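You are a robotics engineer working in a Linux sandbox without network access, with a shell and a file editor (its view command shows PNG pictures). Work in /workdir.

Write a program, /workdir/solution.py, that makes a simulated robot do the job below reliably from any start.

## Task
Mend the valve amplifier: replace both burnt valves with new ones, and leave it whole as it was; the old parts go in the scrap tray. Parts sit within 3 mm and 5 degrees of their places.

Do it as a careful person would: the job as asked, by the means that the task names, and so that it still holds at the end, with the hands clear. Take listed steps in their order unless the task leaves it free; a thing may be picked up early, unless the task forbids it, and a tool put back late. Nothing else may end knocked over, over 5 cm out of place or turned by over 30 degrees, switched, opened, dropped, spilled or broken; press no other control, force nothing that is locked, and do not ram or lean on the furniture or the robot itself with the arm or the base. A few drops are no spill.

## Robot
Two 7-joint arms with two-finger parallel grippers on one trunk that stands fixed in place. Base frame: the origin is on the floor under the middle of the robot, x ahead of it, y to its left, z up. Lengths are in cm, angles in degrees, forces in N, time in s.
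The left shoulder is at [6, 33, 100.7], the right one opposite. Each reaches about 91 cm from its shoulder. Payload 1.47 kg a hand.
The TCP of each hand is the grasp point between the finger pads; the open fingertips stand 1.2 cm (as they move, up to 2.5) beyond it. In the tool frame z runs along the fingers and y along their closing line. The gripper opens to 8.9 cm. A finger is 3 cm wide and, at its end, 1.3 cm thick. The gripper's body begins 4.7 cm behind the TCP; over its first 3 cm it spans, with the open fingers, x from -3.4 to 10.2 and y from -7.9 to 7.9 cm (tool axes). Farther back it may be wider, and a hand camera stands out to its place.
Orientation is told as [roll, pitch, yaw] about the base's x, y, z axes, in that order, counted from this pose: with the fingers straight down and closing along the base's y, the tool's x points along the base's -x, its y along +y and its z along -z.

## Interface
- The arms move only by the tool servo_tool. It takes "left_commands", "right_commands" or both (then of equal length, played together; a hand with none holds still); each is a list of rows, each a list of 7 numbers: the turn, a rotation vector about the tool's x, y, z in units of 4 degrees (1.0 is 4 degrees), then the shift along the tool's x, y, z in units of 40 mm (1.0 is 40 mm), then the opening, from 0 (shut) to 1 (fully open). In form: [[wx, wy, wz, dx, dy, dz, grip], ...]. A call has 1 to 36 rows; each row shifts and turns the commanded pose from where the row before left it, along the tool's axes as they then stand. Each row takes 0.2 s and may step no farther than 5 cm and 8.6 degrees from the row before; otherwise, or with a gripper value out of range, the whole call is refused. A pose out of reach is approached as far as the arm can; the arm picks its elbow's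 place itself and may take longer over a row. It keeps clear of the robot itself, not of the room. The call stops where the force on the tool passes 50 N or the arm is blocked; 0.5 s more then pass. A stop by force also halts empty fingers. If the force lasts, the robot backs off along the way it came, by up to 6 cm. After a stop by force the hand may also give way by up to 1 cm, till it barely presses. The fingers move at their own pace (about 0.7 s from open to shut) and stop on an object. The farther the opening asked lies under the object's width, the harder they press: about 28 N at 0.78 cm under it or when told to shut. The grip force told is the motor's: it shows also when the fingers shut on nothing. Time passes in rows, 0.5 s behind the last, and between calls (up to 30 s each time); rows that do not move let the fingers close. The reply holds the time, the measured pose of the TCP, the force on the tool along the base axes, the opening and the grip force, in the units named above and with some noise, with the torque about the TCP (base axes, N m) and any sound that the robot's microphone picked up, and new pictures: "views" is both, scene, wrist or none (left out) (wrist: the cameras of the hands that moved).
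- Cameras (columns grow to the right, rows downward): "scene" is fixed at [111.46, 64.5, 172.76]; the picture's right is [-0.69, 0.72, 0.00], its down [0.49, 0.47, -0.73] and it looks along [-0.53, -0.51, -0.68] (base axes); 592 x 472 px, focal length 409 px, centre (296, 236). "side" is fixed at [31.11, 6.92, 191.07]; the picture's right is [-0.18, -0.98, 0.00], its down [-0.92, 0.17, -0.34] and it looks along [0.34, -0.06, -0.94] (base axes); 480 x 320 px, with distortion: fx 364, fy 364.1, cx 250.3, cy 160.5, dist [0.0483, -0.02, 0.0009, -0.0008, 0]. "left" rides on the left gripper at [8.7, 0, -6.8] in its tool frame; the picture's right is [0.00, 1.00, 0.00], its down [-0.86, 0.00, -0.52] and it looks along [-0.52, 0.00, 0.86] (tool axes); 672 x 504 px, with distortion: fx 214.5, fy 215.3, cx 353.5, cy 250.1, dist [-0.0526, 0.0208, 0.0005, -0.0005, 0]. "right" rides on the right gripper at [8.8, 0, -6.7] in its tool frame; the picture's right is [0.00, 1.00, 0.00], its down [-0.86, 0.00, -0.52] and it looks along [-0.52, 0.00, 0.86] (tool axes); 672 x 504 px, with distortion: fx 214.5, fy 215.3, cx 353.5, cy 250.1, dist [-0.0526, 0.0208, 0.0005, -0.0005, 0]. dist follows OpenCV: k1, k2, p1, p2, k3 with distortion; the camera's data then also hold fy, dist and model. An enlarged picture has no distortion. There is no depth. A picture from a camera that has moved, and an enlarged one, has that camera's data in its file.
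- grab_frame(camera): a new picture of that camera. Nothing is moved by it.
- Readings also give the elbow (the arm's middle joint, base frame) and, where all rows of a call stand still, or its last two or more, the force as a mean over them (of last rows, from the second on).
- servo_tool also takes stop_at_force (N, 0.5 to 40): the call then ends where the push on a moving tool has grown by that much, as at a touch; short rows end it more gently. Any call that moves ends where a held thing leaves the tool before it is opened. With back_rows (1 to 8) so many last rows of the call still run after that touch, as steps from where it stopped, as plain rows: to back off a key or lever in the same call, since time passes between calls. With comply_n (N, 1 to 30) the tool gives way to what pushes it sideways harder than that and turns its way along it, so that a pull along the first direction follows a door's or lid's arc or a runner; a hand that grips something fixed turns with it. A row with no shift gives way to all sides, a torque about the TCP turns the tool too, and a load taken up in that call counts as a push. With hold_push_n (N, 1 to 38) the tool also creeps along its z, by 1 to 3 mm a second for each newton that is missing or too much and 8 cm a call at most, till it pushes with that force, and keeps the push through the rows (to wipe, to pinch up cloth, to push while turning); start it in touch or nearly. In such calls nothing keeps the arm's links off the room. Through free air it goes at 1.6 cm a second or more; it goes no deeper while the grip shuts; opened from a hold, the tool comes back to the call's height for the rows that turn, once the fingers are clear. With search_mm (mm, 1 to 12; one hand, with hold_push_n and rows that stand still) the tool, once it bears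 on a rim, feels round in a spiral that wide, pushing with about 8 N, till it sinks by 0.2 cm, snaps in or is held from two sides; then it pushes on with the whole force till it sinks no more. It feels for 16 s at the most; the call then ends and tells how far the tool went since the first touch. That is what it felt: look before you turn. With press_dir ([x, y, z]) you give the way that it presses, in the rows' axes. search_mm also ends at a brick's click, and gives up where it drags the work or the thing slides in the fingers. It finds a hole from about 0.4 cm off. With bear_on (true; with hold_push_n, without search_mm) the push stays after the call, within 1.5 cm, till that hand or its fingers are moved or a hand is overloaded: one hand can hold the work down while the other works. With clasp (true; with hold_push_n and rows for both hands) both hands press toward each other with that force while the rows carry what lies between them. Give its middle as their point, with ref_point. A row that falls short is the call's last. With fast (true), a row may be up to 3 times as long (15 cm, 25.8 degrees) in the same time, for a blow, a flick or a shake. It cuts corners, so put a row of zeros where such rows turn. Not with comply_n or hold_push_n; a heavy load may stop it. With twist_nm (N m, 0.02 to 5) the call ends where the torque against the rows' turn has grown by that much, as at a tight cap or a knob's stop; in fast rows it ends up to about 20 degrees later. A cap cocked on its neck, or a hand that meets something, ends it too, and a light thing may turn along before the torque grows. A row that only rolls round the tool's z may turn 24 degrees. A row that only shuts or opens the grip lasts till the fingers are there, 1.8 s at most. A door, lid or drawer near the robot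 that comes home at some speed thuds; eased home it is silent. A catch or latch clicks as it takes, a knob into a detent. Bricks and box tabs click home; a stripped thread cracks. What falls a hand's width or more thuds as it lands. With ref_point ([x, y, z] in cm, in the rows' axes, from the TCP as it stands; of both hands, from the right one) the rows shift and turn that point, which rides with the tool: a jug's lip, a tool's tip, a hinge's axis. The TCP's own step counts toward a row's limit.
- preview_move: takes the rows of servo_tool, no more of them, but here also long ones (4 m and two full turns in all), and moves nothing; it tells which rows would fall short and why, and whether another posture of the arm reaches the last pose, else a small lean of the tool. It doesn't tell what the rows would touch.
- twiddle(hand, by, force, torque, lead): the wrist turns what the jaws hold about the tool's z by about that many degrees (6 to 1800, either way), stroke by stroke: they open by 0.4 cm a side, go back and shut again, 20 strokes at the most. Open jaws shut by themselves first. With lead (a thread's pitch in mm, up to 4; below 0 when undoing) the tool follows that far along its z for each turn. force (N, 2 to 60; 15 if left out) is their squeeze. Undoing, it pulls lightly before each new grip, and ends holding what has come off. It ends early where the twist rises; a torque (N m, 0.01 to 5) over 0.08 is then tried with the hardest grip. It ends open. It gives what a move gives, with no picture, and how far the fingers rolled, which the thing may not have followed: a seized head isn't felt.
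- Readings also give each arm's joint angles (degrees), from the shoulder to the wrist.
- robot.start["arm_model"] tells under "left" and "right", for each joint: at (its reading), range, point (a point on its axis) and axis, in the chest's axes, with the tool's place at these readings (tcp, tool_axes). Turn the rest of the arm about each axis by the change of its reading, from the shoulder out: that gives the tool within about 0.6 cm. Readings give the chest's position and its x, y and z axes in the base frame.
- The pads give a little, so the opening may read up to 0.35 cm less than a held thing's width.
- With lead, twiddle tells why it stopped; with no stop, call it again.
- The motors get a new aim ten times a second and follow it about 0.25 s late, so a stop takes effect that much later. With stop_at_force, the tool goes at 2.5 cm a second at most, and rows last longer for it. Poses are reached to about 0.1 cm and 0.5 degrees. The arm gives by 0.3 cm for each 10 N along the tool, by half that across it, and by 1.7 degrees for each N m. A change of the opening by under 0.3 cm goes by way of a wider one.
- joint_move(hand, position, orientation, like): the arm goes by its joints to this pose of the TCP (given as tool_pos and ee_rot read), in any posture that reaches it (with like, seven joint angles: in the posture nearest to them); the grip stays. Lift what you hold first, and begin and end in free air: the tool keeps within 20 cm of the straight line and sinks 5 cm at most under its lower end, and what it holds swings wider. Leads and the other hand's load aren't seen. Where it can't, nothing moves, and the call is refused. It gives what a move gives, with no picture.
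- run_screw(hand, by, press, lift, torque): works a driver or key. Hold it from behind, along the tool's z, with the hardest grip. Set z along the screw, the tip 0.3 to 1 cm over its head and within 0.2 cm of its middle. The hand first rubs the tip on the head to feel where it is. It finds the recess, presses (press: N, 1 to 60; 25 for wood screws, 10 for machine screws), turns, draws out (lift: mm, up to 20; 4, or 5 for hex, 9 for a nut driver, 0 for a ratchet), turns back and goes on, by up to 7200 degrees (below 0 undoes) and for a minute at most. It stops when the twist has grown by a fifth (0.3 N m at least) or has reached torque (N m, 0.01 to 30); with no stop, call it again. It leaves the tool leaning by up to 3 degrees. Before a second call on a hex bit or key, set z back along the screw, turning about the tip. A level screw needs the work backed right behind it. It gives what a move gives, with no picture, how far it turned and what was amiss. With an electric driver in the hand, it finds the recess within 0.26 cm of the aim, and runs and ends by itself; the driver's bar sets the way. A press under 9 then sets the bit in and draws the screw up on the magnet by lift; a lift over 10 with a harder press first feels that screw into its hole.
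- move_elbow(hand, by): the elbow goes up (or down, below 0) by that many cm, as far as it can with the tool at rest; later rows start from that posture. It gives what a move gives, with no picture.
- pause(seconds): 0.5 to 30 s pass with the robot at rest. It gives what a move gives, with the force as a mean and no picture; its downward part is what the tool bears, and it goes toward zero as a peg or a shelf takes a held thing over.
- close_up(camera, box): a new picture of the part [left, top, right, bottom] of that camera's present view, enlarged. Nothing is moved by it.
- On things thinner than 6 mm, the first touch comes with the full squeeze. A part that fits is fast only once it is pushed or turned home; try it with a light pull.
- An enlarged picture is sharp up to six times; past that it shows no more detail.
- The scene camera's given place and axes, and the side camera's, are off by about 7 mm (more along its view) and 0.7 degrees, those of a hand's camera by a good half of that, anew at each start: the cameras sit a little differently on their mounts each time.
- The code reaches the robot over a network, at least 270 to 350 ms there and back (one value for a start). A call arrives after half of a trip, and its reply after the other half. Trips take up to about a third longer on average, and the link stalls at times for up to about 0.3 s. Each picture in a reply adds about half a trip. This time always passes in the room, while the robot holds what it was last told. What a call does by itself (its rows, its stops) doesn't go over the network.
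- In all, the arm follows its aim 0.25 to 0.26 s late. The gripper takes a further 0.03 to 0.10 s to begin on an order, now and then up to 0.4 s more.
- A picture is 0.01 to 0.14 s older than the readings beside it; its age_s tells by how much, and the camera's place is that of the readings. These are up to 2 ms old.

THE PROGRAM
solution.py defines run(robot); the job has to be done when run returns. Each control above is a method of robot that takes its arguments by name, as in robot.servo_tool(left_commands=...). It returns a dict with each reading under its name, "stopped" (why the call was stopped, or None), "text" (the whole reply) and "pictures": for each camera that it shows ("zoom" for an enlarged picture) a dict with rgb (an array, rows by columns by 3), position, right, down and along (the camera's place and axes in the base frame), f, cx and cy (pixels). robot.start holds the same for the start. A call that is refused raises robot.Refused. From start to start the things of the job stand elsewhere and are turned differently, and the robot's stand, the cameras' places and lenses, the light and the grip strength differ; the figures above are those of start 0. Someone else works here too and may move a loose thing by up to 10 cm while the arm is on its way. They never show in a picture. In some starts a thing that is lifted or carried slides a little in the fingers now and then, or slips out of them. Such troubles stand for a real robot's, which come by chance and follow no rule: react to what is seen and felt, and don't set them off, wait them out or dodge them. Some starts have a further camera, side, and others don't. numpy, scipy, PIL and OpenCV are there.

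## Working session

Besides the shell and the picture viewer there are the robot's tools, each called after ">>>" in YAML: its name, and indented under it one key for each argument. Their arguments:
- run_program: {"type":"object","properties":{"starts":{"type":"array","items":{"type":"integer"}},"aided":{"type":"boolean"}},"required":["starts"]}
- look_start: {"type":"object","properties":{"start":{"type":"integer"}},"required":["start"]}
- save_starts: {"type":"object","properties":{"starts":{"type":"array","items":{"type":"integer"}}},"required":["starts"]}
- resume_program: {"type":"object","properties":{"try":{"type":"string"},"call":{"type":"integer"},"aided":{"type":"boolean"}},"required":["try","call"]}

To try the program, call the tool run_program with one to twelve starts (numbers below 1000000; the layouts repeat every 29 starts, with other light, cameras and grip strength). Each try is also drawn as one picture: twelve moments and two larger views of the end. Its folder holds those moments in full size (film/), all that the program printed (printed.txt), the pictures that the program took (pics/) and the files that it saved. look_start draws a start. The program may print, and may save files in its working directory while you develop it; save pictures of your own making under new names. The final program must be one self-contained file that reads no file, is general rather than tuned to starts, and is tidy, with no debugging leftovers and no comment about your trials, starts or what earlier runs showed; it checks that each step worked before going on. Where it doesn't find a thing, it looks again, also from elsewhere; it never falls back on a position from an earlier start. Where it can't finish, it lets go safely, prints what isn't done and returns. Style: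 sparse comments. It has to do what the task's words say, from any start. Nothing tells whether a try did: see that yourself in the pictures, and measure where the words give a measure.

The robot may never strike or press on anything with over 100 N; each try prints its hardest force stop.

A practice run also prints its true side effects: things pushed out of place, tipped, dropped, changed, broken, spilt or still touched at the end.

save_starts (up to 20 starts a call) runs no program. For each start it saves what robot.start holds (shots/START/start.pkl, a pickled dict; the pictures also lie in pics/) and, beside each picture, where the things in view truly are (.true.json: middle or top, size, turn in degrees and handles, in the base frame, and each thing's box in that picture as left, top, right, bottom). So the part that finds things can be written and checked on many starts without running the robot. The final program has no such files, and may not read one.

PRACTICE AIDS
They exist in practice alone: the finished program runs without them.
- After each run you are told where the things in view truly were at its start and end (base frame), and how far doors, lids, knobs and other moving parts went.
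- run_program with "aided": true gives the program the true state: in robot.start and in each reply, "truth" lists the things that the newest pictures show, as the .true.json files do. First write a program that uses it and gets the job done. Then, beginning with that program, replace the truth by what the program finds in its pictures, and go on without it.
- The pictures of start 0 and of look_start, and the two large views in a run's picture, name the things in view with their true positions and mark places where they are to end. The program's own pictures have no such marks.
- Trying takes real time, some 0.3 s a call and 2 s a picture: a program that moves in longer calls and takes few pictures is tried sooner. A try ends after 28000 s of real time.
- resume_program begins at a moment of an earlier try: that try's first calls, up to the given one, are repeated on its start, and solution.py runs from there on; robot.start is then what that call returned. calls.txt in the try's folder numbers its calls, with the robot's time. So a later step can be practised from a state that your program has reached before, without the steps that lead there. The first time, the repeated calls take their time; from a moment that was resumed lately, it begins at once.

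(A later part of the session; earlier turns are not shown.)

```bash
cd /workdir; cat src/a_geom.py src/b_arm.py
```

```text
"""Replace the two burnt power valves of the amplifier. Lengths in cm, angles in degrees."""
import copy
import itertools
from functools import cached_property, lru_cache, partial

import cv2
import numpy as np
from scipy import ndimage
from scipy.optimize import least_squares
from scipy.spatial.transform import Rotation

UP = np.array([0.0, 0.0, 1.0])
FINGERS_DOWN = np.diag([-1.0, 1.0, -1.0])
FULL_OPENING = 8.9


class Trouble(Exception):
    """A step did not work."""


# ---------------------------------------------------------------- geometry

def vec(*xs):
    return np.array(xs, float)


def norm(v):
    return float(np.linalg.norm(v))


def unit(v):
    return np.asarray(v, float) / np.linalg.norm(v, axis=-1, keepdims=True)


def spin(rotvec):
    """Rotation matrix of a rotation vector in radians."""
    return cv2.Rodrigues(np.asarray(rotvec, float))[0]


def turn_of(R):
    return Rotation.from_matrix(R).as_rotvec()


def yaw_matrix(deg):
    return spin(UP * np.radians(deg))


def heading(deg):
    return vec(np.cos(np.radians(deg)), np.sin(np.radians(deg)), 0)


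def azimuth(v):
    return float(np.degrees(np.arctan2(v[1], v[0])))


def angle(a, b):
    return float(np.degrees(np.arccos(np.clip(unit(a) @ unit(b), -1, 1))))


def wrap(deg):
    return (deg + 180) % 360 - 180


def leaning(az, lean):
    """Tool axes with the camera toward azimuth az and the fingers leaning that way."""
    s, c = np.sin(np.radians(lean)), np.cos(np.radians(lean))
    x, z = c * heading(az) + s * UP, s * heading(az) - c * UP
    return np.column_stack([x, np.cross(z, x), z])


class Pose:
    def __init__(self, p, R=None):
        self.p = np.array(p, float)
        self.R = np.eye(3) if R is None else np.array(R, float)

    def __call__(self, pts):
        return np.asarray(pts, float) @ self.R.T + self.p

    def __mul__(self, other):
        return Pose(self(other.p), self.R @ other.R)

    def inv(self):
        return Pose(-self.R.T @ self.p, self.R.T)

    def moved(self, d):
        return Pose(self.p + d, self.R)

    def raised(self, dz):
        return self.moved(dz * UP)

    def at_height(self, z):
        return self.raised(z - self.p[2])

    def toward(self, other, t):
        return Pose(self.p + t * (other.p - self.p), self.R @ spin(t * turn_of(self.R.T @ other.R)))

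    def turn_to(self, other):
        return np.degrees(norm(turn_of(self.R.T @ other.R)))

    @property
    def yaw(self):
        return azimuth(self.R[:, 0])

    @property
    def axis(self):
        return self.R[:, 2]

    @property
    def tilt(self):
        return angle(self.axis, UP)


ORIGIN = Pose((0, 0, 0))


def upright(p, yaw=0.0):
    return Pose(p, yaw_matrix(yaw))


def box_corners(lo, hi):
    return np.array(list(itertools.product(*zip(lo, hi))), float)


class Box:
    def __init__(self, pose, lo, hi):
        self.pose, self.lo, self.hi = pose, vec(*lo), vec(*hi)
        self.middle, self.reach = pose((self.lo + self.hi) / 2), norm(self.hi - self.lo) / 2

    def distance(self, pts):
        q = np.abs((pts - self.pose.p) @ self.pose.R - (self.lo + self.hi) / 2) - (self.hi - self.lo) / 2
        return np.linalg.norm(np.maximum(q, 0), axis=-1) + np.minimum(q.max(-1), 0)

    def corners(self):
        return self.pose(box_corners(self.lo, self.hi))

    def skin(self):
        axes = [np.linspace(a, b, int(np.ceil(b - a)) + 1) for a, b in zip(self.lo, self.hi)]
        pts = np.stack(np.meshgrid(*axes), -1).reshape(-1, 3)
        return self.pose(pts[(np.isclose(pts, self.lo) | np.isclose(pts, self.hi)).any(1)])


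class Rod(Box):
    """A cylinder about the z axis of a pose."""

    def __init__(self, pose, radius, z0, z1):
        super().__init__(pose, (-radius, -radius, z0), (radius, radius, z1))

    def distance(self, pts):
        d = (pts - self.pose.p) @ self.pose.R
        q = np.stack([np.hypot(d[..., 0], d[..., 1]) - self.hi[0],
                      np.maximum(self.lo[2] - d[..., 2], d[..., 2] - self.hi[2])], -1)
        return np.linalg.norm(np.maximum(q, 0), axis=-1) + np.minimum(q.max(-1), 0)

    def corners(self):
        rim = [self.hi[0] * heading(a) for a in range(0, 360, 30)]
        return self.pose([r + z * UP for r in rim for z in (self.lo[2], self.hi[2])])

    def skin(self):
        low, high = self.corners()[::2], self.corners()[1::2]
        return np.concatenate([low + t * (high - low) for t in np.linspace(0, 1, int(self.hi[2] - self.lo[2]) + 2)])


def finger_reach(opening):
    """How far the fingertips stand beyond the TCP."""
    return float(np.interp(opening, [0, 1.4, 3, 5, 7, FULL_OPENING], [2.4, 2.45, 2.4, 2.25, 1.85, 1.2]))


def finger_boxes(opening):
    w, tip = opening / 2, finger_reach(opening)
    one = [((-1.5, w, tip - 4.2), (1.5, w + 1.0, tip)),
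           ((-0.9, w, tip - 4.6), (0.9, w + 1.35, tip - 0.3)),
           ((-1.4, w, tip - 5.6), (1.4, w + 2.3, tip - 3.9)),
           ((-1.4, min(w + 0.3, 1.6), -5), (1.4, w + 3.5, tip - 5.2))]
    return one + [((lo[0], -hi[1], lo[2]), (hi[0], -lo[1], hi[2])) for lo, hi in one]


PALM = ((-3.4, -5.2, -17), (3.6, 5.2, -4.7))
KNUCKLES = ((-0.9, -8.8, -9.3), (0.9, 8.8, -4.4))
FITTINGS = [((7.6, -1.5, -10.3), (11.2, 1.5, -6.5)), ((3.6, -0.7, -13), (8.5, 0.7, -9)),
            ((-5.7, -2.5, -12.3), (-3, 2.5, -8.1))]


@lru_cache(maxsize=None)
def hand_skin(opening):
    return np.concatenate([Box(ORIGIN, *b).skin() for b in finger_boxes(opening) + [PALM, KNUCKLES] + FITTINGS])


def finger_drop(lean):
    """How far the shut fingers' lowest corner lies under the TCP."""
    return 2.45 * np.cos(np.radians(lean)) + 1.5 * abs(np.sin(np.radians(lean)))


# ---------------------------------------------------------------- arms

LINK_RADIUS = 5.0
WRIST = 24.7
STIFFNESS = vec(48, 48, 27)


class Arm:
    """One arm: its readings, its kinematics and its basic motions."""

    def __init__(self, robot, side, readings):
        self.robot, self.side, self.readings = robot, side, readings
        model = robot.start["arm_model"][side]
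        self.rest = np.array(model["at"], float)
        self.limits = np.array(model["range"], float)
        self.pivots = np.array(model["point"], float)
        self.axes = unit(np.array(model["axis"], float))
        self.flange = Pose(model["tcp"], Rotation.from_matrix(np.array(model["tool_axes"]).T).as_matrix())
        self.chest = np.array(robot.start["chest position"], float)
        self.shoulder = self.chest + self.pivots[0]
        self.aim = self.pose
        self.opening = min(self.width, FULL_OPENING)
        pic = robot.start["pictures"][side]
        self.camera = self.pose.inv() * View(pic).pose
        self.text = ""
        self.outward = np.sign(self.shoulder[1])
        # A wall stands close beside the right shoulder.
        self.elbow_room = max(self.swing(self.joints), 14.0) if side == "right" else 45.0

    def reading(self, name):
        return np.array(self.readings[f"{self.side}_{name}"], float)

    @property
    def pose(self):
        turn = Rotation.from_euler("xyz", self.reading("ee_rot"), degrees=True)
        return Pose(self.reading("tool_pos"), turn.as_matrix() @ FINGERS_DOWN)

    @property
    def width(self):
        return float(self.reading("grip_width"))

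    @property
    def joints(self):
        return self.reading("joint angles")

    def bearing(self, point):
        return azimuth(point - self.shoulder)

    def forward(self, q):
        """Tool pose, joint points and joint axes at joint angles q."""
        R, t, points, axes = np.eye(3), self.chest, [], []
        for pivot, axis, change in zip(self.pivots, self.axes, np.radians(q - self.rest)):
            points.append(R @ pivot + t)
            axes.append(R @ axis)
            R = R @ spin(axis * change)
            t = points[-1] - R @ pivot
        return Pose(t, R) * self.flange, np.array(points), np.array(axes)

    def solve(self, pose, seed):
        """Joint angles for a pose with the third joint kept as in seed; None if out of comfortable reach."""
        q, free = np.array(seed, float), [0, 1, 3, 4, 5, 6]
        for _ in range(40):
            tool, points, axes = self.forward(q)
            error = np.r_[pose.p - tool.p, 20 * turn_of(pose.R @ tool.R.T)]
            if norm(error) < 0.02:
                q[[0, 4, 6]] = wrap(q[[0, 4, 6]])
                inside = np.all(q > self.limits[:, 0] + 14) and np.all(q < self.limits[:, 1] - 14)
                return q if inside and q[3] > 43 and q[5] > 20 else None
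            J = np.vstack([np.cross(axes, tool.p - points).T, 20 * axes.T])[:, free]
            step = np.linalg.solve(J.T @ J + np.eye(6), J.T @ error)
            q[free] += np.degrees(step * min(1, 0.5 / np.abs(step).max()))
        return None

    def posture(self, pose):
        """Joint angles for a pose with the elbow straight up, or None."""
        mirror = np.sign(self.axes[0, 2])
        wrist = pose.p - WRIST * pose.axis
        if norm(wrist - self.shoulder) > 72:
            return None
        bearing = self.bearing(wrist)
        roll = wrap(-mirror * (azimuth(pose.R[:, 1]) + 90 - bearing))
        return self.solve(pose, [mirror * bearing, 10, 0, 95, 0, 75, roll])

    def tucked(self, pose, q):
        """Joint angles like q for the same pose, with the elbow drawn in from the wall where that helps."""
        other = self.solve(pose, q + 12 * np.eye(7)[2]) if self.side == "right" else None
        return other if other is not None and self.swing(other) < self.swing(q) else q

    def links(self, q):
        """Centres of balls that cover the links."""
        tool, points, axes = self.forward(q)
        chain = [points[1], points[2], points[3], points[4], points[6]]
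        balls = [a + t * (b - a) for a, b in zip(chain, chain[1:]) for t in (0.25, 0.5, 0.75, 1)]
        return np.array(balls + [points[3] - 6.5 * axes[3], points[6] - 8 * tool.axis])

    def swing(self, q):
        """How far the links stand out sideways beyond the shoulder."""
        return ((self.links(q)[:, 1] - self.shoulder[1]) * self.outward).max() + LINK_RADIUS

    def call(self, name, **arguments):
        reply = getattr(self.robot, name)(**arguments)
        self.readings.update({k: v for k, v in reply.items() if k.startswith(("left_", "right_"))})
        self.text = reply["text"]
        return reply

    def servo(self, rows, **options):
        return self.call("servo_tool", **{self.side + "_commands": rows}, **options)["stopped"]

    def row(self, turn=(0, 0, 0), shift=(0, 0, 0)):
        return [*(float(a) / 4 for a in np.degrees(turn)), *(float(d) / 4 for d in shift), self.opening / FULL_OPENING]

    def line(self, *goals, step=3.0, **options):
        """Go along straight lines through the goals; gives the reason of a stop, or None."""
        path = [self.aim]
        for goal in goals:
            last = path[-1]
            n = max(1, norm(goal.p - last.p) / step, last.turn_to(goal) / 6)
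            path += [last.toward(goal, t) for t in np.linspace(0, 1, int(np.ceil(n)) + 1)[1:]]
        for first in range(0, len(path) - 1, 36):
            part = path[first:first + 37]
            steps = [a.inv() * b for a, b in zip(part, part[1:])]
            stopped = self.servo([self.row(turn_of(s.R), s.p) for s in steps], **options)
            self.aim = part[-1]
            if stopped or norm(self.aim.p - self.pose.p) > 0.5 or self.aim.turn_to(self.pose) > 1.5:
                self.aim = self.pose
                return stopped or ("fell short" if norm(part[-1].p - self.pose.p) > 1.5 else None)
        return None

    def settle(self, goal):
        """Go to a pose nearby, and take up most of what is left over."""
        self.line(goal, step=1.5)
        if norm(goal.p - self.pose.p) > 0.08 or goal.turn_to(self.pose) > 0.3:
            self.line(self.aim.toward(self.aim * self.pose.inv() * goal, 0.8))
            self.aim = goal

    def press(self, force, **options):
        """Push straight down."""
        down = (self.pose.R.T @ -UP).tolist()
        stopped = self.servo([self.row()] * 3, hold_push_n=force, press_dir=down, **options)
        self.ease()
        return stopped

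    def nudge(self, shift):
        """Shift the aim a little; gives the force on the tool then."""
        self.servo([self.row(shift=self.pose.R.T @ shift)] + [self.row()] * 3)
        return self.reading("contact_force")

    def ease(self):
        """Give way till the tool no longer presses."""
        force, R = self.reading("contact_force"), self.pose.R
        for _ in range(6):
            if norm(force) > 1.5:
                force = self.nudge(R @ np.clip(R.T @ force / STIFFNESS, -1, 1))
        self.aim = self.pose

    def jump(self, pose, q):
        """Go to a pose by the joints."""
        angles = Rotation.from_matrix(pose.R @ FINGERS_DOWN).as_euler("xyz", degrees=True)
        stopped = self.call("joint_move", hand=self.side, position=pose.p.tolist(), orientation=angles.tolist(),
                            like=np.asarray(q).tolist())["stopped"]
        self.aim = self.pose if stopped else pose
        return stopped

    def grip(self, opening):
        self.opening = opening
        if abs(self.width - opening) > 0.4:
            self.servo([self.row()])

    def look(self):
        return View(self.call("grab_frame", camera=self.side)["pictures"][self.side], self)

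    def zoom(self, points, margin=1.15):
        """An enlarged picture that shows the points."""
        wide = View(self.robot.start["pictures"][self.side])
        wide.pose = self.pose * self.camera
        uv, size = wide.project(points), vec(*wide.size)
        scale = np.clip((np.ptp(uv, axis=0) * margin / size).max(), 1 / 6, 1)
        half = size * scale / 2
        centre = np.clip((uv.min(0) + uv.max(0)) / 2, half, size - half)
        box = np.round(np.r_[centre - half, centre + half]).astype(int).tolist()
        return View(self.call("close_up", camera=self.side, box=box)["pictures"]["zoom"], self)

    def eye_pose(self, target, distance, az, lean):
        """The tool pose from which the camera sees the target in its middle."""
        R = leaning(az, lean)
        return Pose(target - R @ (self.camera.p + distance * self.camera.axis), R)
```

```bash
cd /workdir; cat src/c_view.py src/d_cal.py src/e_fit.py src/dev.py; cat rp.py
```

```text
# ---------------------------------------------------------------- pictures

FULL_EDGE = 30000


class View:
    """A picture with its camera; for a hand's camera also the hand as it stood."""

    def __init__(self, pic, arm=None):
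        self.rgb = np.asarray(pic["rgb"])[..., :3]
        self.size = self.rgb.shape[1::-1]
        self.focal = np.float32([pic["f"], pic.get("fy", pic["f"])])
        self.centre = np.float32([pic["cx"] - 0.5, pic["cy"] - 0.5])
        self.dist = np.float32(pic.get("dist", np.zeros(5)))
        axes = np.column_stack([pic["right"], pic["down"], pic["along"]])
        self.pose = Pose(pic["position"], Rotation.from_matrix(axes).as_matrix())
        self.free = np.ones(self.rgb.shape[:2], np.uint8)
        self.tool, self.fields = None, {}
        if arm:
            self.tool, self.pose = arm.pose, arm.pose * arm.camera
            hand = self.cover([Box(self.tool, *b) for b in finger_boxes(arm.width) + [PALM, KNUCKLES]])
            self.free = 1 - cv2.dilate(hand, np.ones((2 * int(self.focal[0] / 70) + 1,) * 2))

    @property
    def tints(self):
        """Saturation toward red, and hue from red (0) to yellow (1)."""
        r, g, b = np.moveaxis(cv2.GaussianBlur(self.rgb.astype(np.float32), (0, 0), 0.7), -1, 0)
        return (r - b) / (r + 8), (g - b) / (np.abs(r - b) + 8)

    @cached_property
    def wood(self):
        """Where the bare desk shows."""
        (sat, hue), red = self.tints, cv2.GaussianBlur(self.rgb[..., 0], (0, 0), 0.7)
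        likely = (sat > 0.55) & (hue > 0.25) & (hue < 0.5) & (red > 60) & (red < 240)
        sat0, hue0 = (np.median(sat[likely]), np.median(hue[likely])) if likely.sum() > 500 else (0.8, 0.37)
        around = cv2.morphologyEx(red, cv2.MORPH_CLOSE, np.ones((int(self.focal[0] / 20),) * 2))
        glare = np.clip((red - 235.0) / 12, 0, 1)
        warm = (sat > (0.72 - 0.5 * glare) * sat0) & (hue > hue0 - 0.12) & (hue < hue0 + 0.1 + 0.4 * glare)
        return warm & (red > 0.7 * around)

    @property
    def odd(self):
        """Where something small is darker or greyer than what is around it, from 0 to 1."""
        image = cv2.GaussianBlur(self.rgb.astype(np.float32), (0, 0), 0.7)
        kernel = np.ones((int(self.focal[0] / 6),) * 2)
        drops = [1 - layer / cv2.morphologyEx(layer, cv2.MORPH_CLOSE, kernel)
                 for layer in (image[..., 0] + 10, np.maximum(image[..., 0] - image[..., 2], 0) + 15)]
        return np.clip((np.maximum(*drops) - 0.25) / 0.35, 0, 1)

    @property
    def red(self):
        sat, hue = self.tints
        return (sat > 0.45) & (hue < 0.19)

    def pixels(self, x, y, z):
        """Columns and rows of points in the camera's axes."""
        depth = np.maximum(z, 0.3)
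        x, y = x / depth, y / depth
        if self.dist.any():
            k1, k2, p1, p2, k3 = self.dist
            r2 = np.minimum(x * x + y * y, 5)
            g = 1 + r2 * (k1 + r2 * (k2 + r2 * k3)) + 2 * p1 * y + 2 * p2 * x
            x, y = x * g + p2 * r2, y * g + p1 * r2
        return x * self.focal[0] + self.centre[0], y * self.focal[1] + self.centre[1]

    def project(self, pts):
        return np.stack(self.pixels(*np.moveaxis(np.float32(self.pose.inv()(pts)), -1, 0)), -1)

    def cover(self, solids):
        """Mask of the pixels that the solids cover."""
        mask = np.zeros(self.rgb.shape[:2], np.uint8)
        for solid in solids:
            corners = solid.corners()
            pts = np.concatenate([corners + t * (c - corners) for c in corners for t in (0.2, 0.5)] + [corners])
            pts = pts[(pts - self.pose.p) @ self.pose.axis > 0.5]
            if len(pts) > 2:
                hull = cv2.convexHull(np.clip(self.project(pts), -2e4, 2e4).round().astype(np.int32))
                cv2.fillConvexPoly(mask, hull, 1)
        return mask

    def sample(self, image, pts):
        return pick(image, self.project(pts))

    def without(self, solids):
        """The same picture, with what the solids cover left out."""
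        view = copy.copy(self)
        view.free, view.fields = self.free * (1 - cv2.dilate(self.cover(solids), np.ones((5, 5)))), {}
        return view

    def showing(self, solids):
        """The same picture, with what the solids cover taken as in front of the hand."""
        view = copy.copy(self)
        view.free, view.fields = self.free | cv2.dilate(self.cover(solids), np.ones((5, 5))), {}
        return view

    def edges(self, blur):
        """Edge directions (as doubled angles, up to FULL_EDGE long), spread over blur pixels; and the map's scale."""
        octave = max(0, round(2 * np.log2(blur)))
        if octave not in self.fields:
            size = tuple(int(n / max(1, 2 ** (octave / 2 - 1))) for n in self.size)
            scale = np.float32(size) / np.float32(self.size)
            image = cv2.resize(np.sqrt(self.rgb + np.float32(4)), size, interpolation=cv2.INTER_AREA)
            image = cv2.GaussianBlur(image, (0, 0), 0.8)
            doubled = sum((cv2.Sobel(layer, -1, 1, 0, scale=1 / 8) + 1j * cv2.Sobel(layer, -1, 0, 1, scale=1 / 8)) ** 2
                          for layer in cv2.split(image))
            power, across = np.abs(doubled) + 1e-6, np.exp(0.5j * np.angle(doubled))
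            level, here = np.log(power), np.dstack(np.indices(size[::-1], np.float32)[::-1])
            ahead, behind = (pick(level, here + k * np.dstack([across.real, across.imag])) for k in (1, -1))
            ridge = np.clip(1 - np.abs(ahead - behind) / np.maximum(4 * level - 2 * ahead - 2 * behind, 1e-6), 0, 1)
            field = doubled * ridge / (power + 0.1) * cv2.resize(self.free, size, interpolation=cv2.INTER_NEAREST)
            sigma = 2 ** (octave / 2) * float(scale[0])
            field = cv2.GaussianBlur(np.dstack([field.real, field.imag]).astype(np.float32), (0, 0), sigma) * sigma * 2.7
            field /= (1 + (field ** 2).sum(-1, keepdims=True) ** 2) ** 0.25
            self.fields[octave] = np.int16(field * FULL_EDGE), scale
        return self.fields[octave]

    def response(self, dashes, turns, places, blur):
        """How well an outline lies on edges at each of many poses, from -1 to 1; blur is in cm."""
        depth = np.median((dashes[:, 0] @ turns[0].T + places.mean(0) - self.pose.p) @ self.pose.axis)
        field, scale = self.edges(blur * self.focal[0] / max(depth, 5))
        ends = np.float32(dashes.transpose(2, 1, 0).reshape(3, -1))
        turns, places = np.float32(self.pose.R.T @ turns), np.float32(self.pose.inv()(places))[..., None]
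        scores = []
        for k in range(0, len(places), 100):
            u, v = self.pixels(*np.moveaxis(turns[k:k + 100] @ ends + places[k:k + 100], 1, 0))
            (u, u_end), (v, v_end) = np.hsplit(u, 2), np.hsplit(v, 2)
            found = cv2.remap(field, (u + 0.5) * scale[0] - 0.5, (v + 0.5) * scale[1] - 0.5, cv2.INTER_LINEAR)
            du, dv = u_end - u, v_end - v
            fits = (found[..., 0] * (dv * dv - du * du) - found[..., 1] * (2 * du * dv)) / (du * du + dv * dv + 1e-12)
            scores.append(fits.mean(1) / FULL_EDGE)
        return np.concatenate(scores)


def pick(image, uv):
    """Values of an image at pixel positions of any shape; zero outside."""
    flat = np.asarray(uv, np.float32).reshape(-1, 2)
    padded = np.pad(flat, ((0, -len(flat) % 1024), (0, 0))).reshape(-1, 1024, 2)
    values = cv2.remap(image, padded, None, cv2.INTER_LINEAR).reshape(-1, *image.shape[2:])
    return values[:len(flat)].reshape(np.shape(uv)[:-1] + image.shape[2:])


def grid(xs, ys, z):
    return np.stack(np.broadcast_arrays(xs[:, None], ys[None, :], float(z)), -1)


def gather(views, name, pts):
    """A colour class at points in each view; NaN where a view doesn't see the point."""
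    layers = []
    for view in views:
        uv, ray = view.project(pts), pts - view.pose.p
        seen = (pick(view.free, uv) > 0) & (ray @ view.pose.axis > 5) & (-ray[..., 2] > 0.45 * np.linalg.norm(ray, axis=-1))
        layers.append(np.where(seen, pick(np.float32(getattr(view, name)), uv), np.nan))
    return np.array(layers)


def mean_seen(layers, unseen=0.0):
    count = np.isfinite(layers).sum(0)
    return np.where(count > 0, np.nansum(layers, 0) / np.maximum(count, 1), unseen).astype(np.float32)


def best_block(inside, xs, ys, size, band=3.0):
    """The middle of the block of this size that is best filled and best set off, and how well it is."""
    cell = xs[1] - xs[0]
    inner, outer = (ndimage.uniform_filter(inside, [round((s + 2 * b) / cell) for s in size], mode="nearest")
                    for b in (0, band))
    share = size[0] * size[1] / ((size[0] + 2 * band) * (size[1] + 2 * band))
    score = inner - (outer - share * inner) / (1 - share)
    i, j = np.unravel_index(score.argmax(), score.shape)
    return vec(xs[i], ys[j], 0), float(score[i, j])


def grain(view, pts):
    """The wood grain at points of the desk, and where it is seen well."""
    wood = view.wood * view.free
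    level = np.log(view.sample(view.rgb.astype(np.float32).sum(-1), pts) + 10)
    fine = cv2.GaussianBlur(level, (0, 0), 0.8) - cv2.GaussianBlur(level, (0, 0), 3)
    ray = pts - view.pose.p
    steep = np.linalg.norm(ray, axis=-1) < 1.6 * np.abs(ray[..., 2])
    good = cv2.erode(((view.sample(wood, pts) > 0) & (np.abs(fine) < 0.08) & steep).astype(np.uint8), np.ones((9, 9)))
    return fine * good, good


def patch_shift(patch, area):
    """Where a patch lies in an area, from its middle, with a weight matrix; None if that is unclear."""
    fit = cv2.matchTemplate(area, patch, cv2.TM_CCOEFF_NORMED)
    i, j = np.unravel_index(fit.argmax(), fit.shape)
    if fit[i, j] < 0.6 or min(i, j) == 0 or max(i, j) == len(fit) - 1:
        return None
    f = fit[i - 1:i + 2, j - 1:j + 2].astype(float)
    slope = vec(f[2, 1] - f[0, 1], f[1, 2] - f[1, 0]) / 2
    twist = (f[2, 0] + f[0, 2] - f[2, 2] - f[0, 0]) / 4
    bend = np.array([[2 * f[1, 1] - f[2, 1] - f[0, 1], twist], [twist, 2 * f[1, 1] - f[1, 2] - f[1, 0]]])
    if np.linalg.eigvalsh(bend)[0] < 0.01:
        return None
    return vec(i, j) - len(fit) // 2 + np.linalg.solve(bend, slope), np.linalg.cholesky(bend).T


def calibrate(arm, views, centre):
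    """Correct the camera's mounting till the desk's grain agrees in all views; gives the desk's height."""
    cell, half, height = 0.125, 16, centre[2]
    xs, ys = centre[0] + np.arange(-18, 30, cell), centre[1] + np.arange(-40, 76, cell)
    for reach in (15, 4):
        maps, m, matches = [grain(v, grid(xs, ys, height)) for v in views], half + reach, []
        for (a, (fine_a, good_a)), (b, (fine_b, good_b)) in itertools.combinations(enumerate(maps), 2):
            both = cv2.blur((good_a * good_b).astype(np.float32), (2 * half + 1,) * 2)
            for i, j in itertools.product(range(m, len(xs) - m, 24), range(m, len(ys) - m, 24)):
                found = both[i, j] > 0.8 and patch_shift(fine_a[i - half:i + half + 1, j - half:j + half + 1],
                                                         fine_b[i - m:i + m + 1, j - m:j + m + 1])
                if found:
                    p = vec(xs[i], ys[j], height)
                    rays = [views[a].pose.inv()(p), views[b].pose.inv()(p + cell * vec(*found[0], 0))]
                    matches.append(((a, b), rays, found[1]))
        if len(matches) < 60:
            raise Trouble("too little of the desk is in view to check the camera")
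        pairs, rays, weights = map(np.array, zip(*matches))
        eyes, turns = np.array([v.pose.p for v in views])[pairs], np.array([v.pose.R for v in views])[pairs]

        def mismatch(x):
            eye, way = eyes + turns @ x[:3], np.einsum("nkij,nkj->nki", turns, rays @ spin(x[3:6] / 40).T)
            hit = eye + way * (height + x[6] - eye[..., 2:]) / way[..., 2:]
            return np.r_[np.einsum("nij,nj->ni", weights, (hit[:, 0] - hit[:, 1])[:, :2]).ravel() / 0.02, x / 0.4]

        x = np.zeros(7)
        for scale in (8, 1):
            x = least_squares(mismatch, x, loss="cauchy", f_scale=scale).x
        arm.camera, height = arm.camera * Pose(x[:3], spin(x[3:6] / 40)), height + x[6]
        for view in views:
            view.pose = view.tool * arm.camera
    return height


# ---------------------------------------------------------------- fitting outlines

def line(a, b, step=0.6):
    """A straight edge as short dashes."""
    a, b = vec(*a), vec(*b)
    n = max(2, round(norm(b - a) / step))
    pts = a + np.outer((np.arange(n) + 0.5) / n, b - a)
    return np.stack([pts, pts + 0.1 * unit(b - a)], 1)


def rectangle(x0, x1, y0, y1, z, step=0.6, trim=0.0):
    return np.concatenate([line((x, y0 + trim, z), (x, y1 - trim, z), step) for x in (x0, x1)]
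                          + [line((x0 + trim, y, z), (x1 - trim, y, z), step) for y in (y0, y1)])


def arc(radius, z, n=24, middle=0.0, half=np.pi):
    a = middle + half * ((2 * np.arange(n)[:, None] + 1) / n - 1) + vec(-0.0, 0.04)
    return np.stack([radius * np.cos(a), radius * np.sin(a), np.full_like(a, z)], -1)


def mirrored(*parts):
    """The parts with their mirror images in x and y."""
    dashes = np.concatenate(parts)
    return np.concatenate([dashes * vec(sx, sy, 1) for sx in (1, -1) for sy in (1, -1)])


def dashes_of(outline, pose, view):
    return outline(pose.inv()(view.pose.p)) if callable(outline) else outline


def quality(views, outline, pose, blur=0.08):
    """The share of an outline's visible part that lies on edges; it drops where little is visible."""
    dashes = [dashes_of(outline, pose, v) for v in views]
    hits = sum(v.response(d, pose.R[None], pose.p[None], blur)[0] * len(d) for v, d in zip(views, dashes))
    seen = sum(int(v.sample(v.free, pose(d[:, 0])).sum()) for v, d in zip(views, dashes))
    return float(hits / max(seen, 0.4 * sum(map(len, dashes))))


def scan(views, outline, pts, blur=0.22):
    """How well the outline of an upright round thing fits at each of many places."""
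    total, count = np.zeros(len(pts)), np.zeros(len(pts))
    for view in views:
        ray = view.pose.p - pts
        far = np.hypot(ray[:, 0], ray[:, 1]) + 1e-6
        seen = (view.sample(view.free, pts) > 0) & (ray @ view.pose.axis < -5) & (far < 1.5 * ray[:, 2])
        for band in np.unique(far[seen] // 6):
            here = seen & (far // 6 == band)
            dashes = outline(vec(far[here].mean(), 0, ray[here, 2].mean()))
            turns = Rotation.from_rotvec(np.outer(np.arctan2(ray[here, 1], ray[here, 0]), UP)).as_matrix()
            total[here] += view.response(dashes, turns, pts[here], blur)
        count += seen
    return total / np.maximum(count, 2)


def fit(views, outline, pose, spread, fine=0.04):
    """The pose at which an outline best lies on the views' edges, and its quality.

    spread bounds the search: shifts along and turns about the pose's own axes."""
    rng = np.random.default_rng(0)
    size = np.linalg.norm(dashes_of(outline, pose, views[0])[:, 0].std(0))
    units = vec(1, 1, 1, *[1 / size] * 3)
    span = np.r_[spread[:3], np.radians(spread[3:])] / units
    blur = float(np.clip(span.max() / 5, 2 * fine, 0.9))
    x = rng.uniform(-1, 1, (int(np.clip(np.prod(np.maximum(2.5 * span / blur, 1)), 300, 12000)), 6)) * span
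    x[0], best = 0, pose
    for blur in np.r_[np.geomspace(blur, fine, int(2.5 * np.log2(blur / fine)) + 3), fine, fine]:
        moves, score = x * units, -0.01 * ((x / np.maximum(span, 1e-6)) ** 2).sum(1)
        turns = (Rotation.from_matrix(pose.R) * Rotation.from_rotvec(moves[:, 3:])).as_matrix()
        places = pose(moves[:, :3])
        score += np.mean([view.response(dashes_of(outline, best, view), turns, places, blur) for view in views], 0)
        order = np.argsort(-score)[:30]
        best, kept = Pose(places[order[0]], turns[order[0]]), x[order]
        a, b, c = kept[rng.integers(30, size=(3, 300))]
        x = a + 0.5 * (b - c) * (rng.random((300, 1)) < 0.5) + 0.8 * blur * rng.normal(size=(300, 6)) * rng.random((300, 1))
        x = np.clip(np.vstack([kept, x]), -span, span)
    return best, quality(views, outline, best, 2 * fine)


import pickle as _pk, time as _tm
np.set_printoptions(precision=2, suppress=True, linewidth=170)
_S = {'truth': [], 'n': 0, 'replies': [], 'log': None, 't': 0}
def things(r, name): return [t for t in r.get('truth', []) if t['name'] == name and 'centre' in t]
def _w(s):
    if _S['log'] is None: _S['log'] = open(_S.get('path', 'log.txt'), 'w')
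    _S['log'].write(s + '\n'); _S['log'].flush()
def _err(part, pose):
    name = {'new valve': 'power valve', 'valve': 'power valve', 'cage': 'valve cage', 'amplifier': 'valve amplifier'}.get(part.name, part.name)
    mid = pose((0, 0, {'valve cage': 5.72, 'valve amplifier': 5.83, 'scrap tray': 1.5}.get(name, 0)))
    ts = things(_S, name)
    if not ts: return ''
    t = min(ts, key=lambda t: norm(t['centre'] - mid))
    return ' ERR %s true yaw %s tilt %s' % (mid - t['centre'], t['yaw'], t['tilt'])
def note(tag, pose=None, *more, part=None):
    w = '' if pose is None else '%s yaw %.1f tilt %.1f az %.0f' % (pose.p, pose.yaw, pose.tilt, azimuth(pose.axis))
    e = _err(part, pose or part.pose) if part else ''
    _w('# %s %s %s%s' % (tag, w, ' '.join(str(round(float(m), 2) if isinstance(m, (float, np.floating)) else m) for m in more), e))
def note_trouble(name, trouble):
    import traceback
    note('!! %s: %s' % (name, trouble) + ('' if isinstance(trouble, Trouble) else ' BUG ' + traceback.format_exc()))
_call0 = Arm.call
def _call(self, name, **k):
    try: r = _call0(self, name, **k)
    except Exception as e:
        _w('   REFUSED %s %s' % (name, str(e)[:200])); raise
    _S['n'] += 1
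    if r.get('truth'):
        _S['truth'] = r['truth']
        for t in r['truth']:
            if t['name'] in ('power valve', 'burnt valve', 'valve cage', 'scrap tray', 'valve holder', 'valve amplifier', 'small valve') and 'centre' in t:
                old = _S.setdefault('seen', {}).setdefault(t['name'], [])
                if not any(norm(np.subtract(t['centre'], c)) < 0.5 for c in old):
                    old.append(t['centre'])
                    if _S['n'] > 45 and norm(t['centre'] - self.pose.p) > 7: _w('# TRUTH %s %s yaw %s tilt %s' % (t['name'], t['centre'], t['yaw'], t['tilt']))
    _S['replies'].append((name, k, {a: ({c: {x: y for x, y in p.items() if x != 'rgb'} for c, p in b.items()} if a == 'pictures' else b) for a, b in r.items()}))
    if name not in ('grab_frame', 'close_up'):
        rows = k.get(self.side + '_commands', [])
        opt = {a: b for a, b in k.items() if a in ('stop_at_force', 'hold_push_n', 'search_mm')}
        extra = [l for l in r['text'].split('\n') if any(x in l for x in ('heard', 'leant', 'short', 'went', 'sank', 'felt'))]
        P = self.pose
        _w('%4d t%.0f %s %s%s %s az %.0f tl %.0f w %.2f F%s J3 %.0f J7 %.0f sw %.1f %s %s %s' % (_S['n'], r['time_s'], self.side[0].upper(), name[:5], len(rows) or '', P.p, azimuth(P.R[:, 1]) + 90, 180 - P.tilt, self.width,
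           np.round(self.reading('contact_force')).astype(int), self.joints[2], self.joints[6], self.swing(self.joints), opt or '', ('TOUCH' if 'changed by as much' in (r['stopped'] or '') else (r['stopped'] or '')[:110]), ' | '.join(extra)[:200]))
    else: _w('%4d pic %s' % (_S['n'], name))
    return r
Arm.call = _call
if 'Job' in globals():
    _run0 = run
    def run(robot):
        t0 = _tm.process_time()
        try: _run0(robot)
        finally:
            _w('cpu %.0f s' % (_tm.process_time() - t0))
            if 'path' not in _S: _pk.dump({'start': robot.start, 'replies': _S['replies']}, open('replay.pkl', 'wb'))
"""Offline replay of a recorded run through the present code."""
import lib, pickle, glob, os, util, sys, time
from lib import *
from PIL import Image
class End(BaseException): pass
class Replay:
    class Refused(Exception): pass
    def __init__(s,path,until=None):
        d=pickle.load(open(path+'/replay.pkl','rb')); s.start=d['start']; s.replies=d['replies']; s.k=0; s.until=until or len(s.replies)
        files=[f for f in sorted(glob.glob(path+'/pics/*.png'),key=lambda f:int(os.path.basename(f).split('_')[0])) if not os.path.basename(f).startswith('000_')]
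        s.file={}
        for i,(n,k,r) in enumerate(s.replies):
            if r.get('pictures'): s.file[i]=files.pop(0)
    def reply(s,i):
        n,k,r=s.replies[i]; r=dict(r)
        if i in s.file: r['pictures']={c:dict(p,rgb=np.array(Image.open(s.file[i]).convert('RGB'))) for c,p in r['pictures'].items()}
        return r
    def __getattr__(s,name):
        def f(**k):
            if s.k>=s.until or s.replies[s.k][0]!=name: raise End(f'call {s.k+1}: {name}')
            s.k+=1; return s.reply(s.k-1)
        return f
def replay(path,until=None):
    lib._S['path']='/tmp/replay.log'; lib._S['n']=0
    rb=Replay(path,until); job=Job(rb)
    try: job.run()
    except End as e: print('ended at',e)
    return job
def drawmap(b,extra=()):
    im=np.dstack([b.clutter*20,b.bare*120,b.clutter*0]).astype(np.uint8)
    for part in b.parts():
        i=np.round((part.pose(part.skin)[:,:2]-(b.XS[0],b.YS[0]))/.5).astype(int); im[i[:,0],i[:,1],2]=255
    for p in extra:
        i=np.round((p[:2]-(b.XS[0],b.YS[0]))/.5).astype(int); im[i[0],i[1]]=255
    return im[::-1,::-1].repeat(3,0).repeat(3,1)
```

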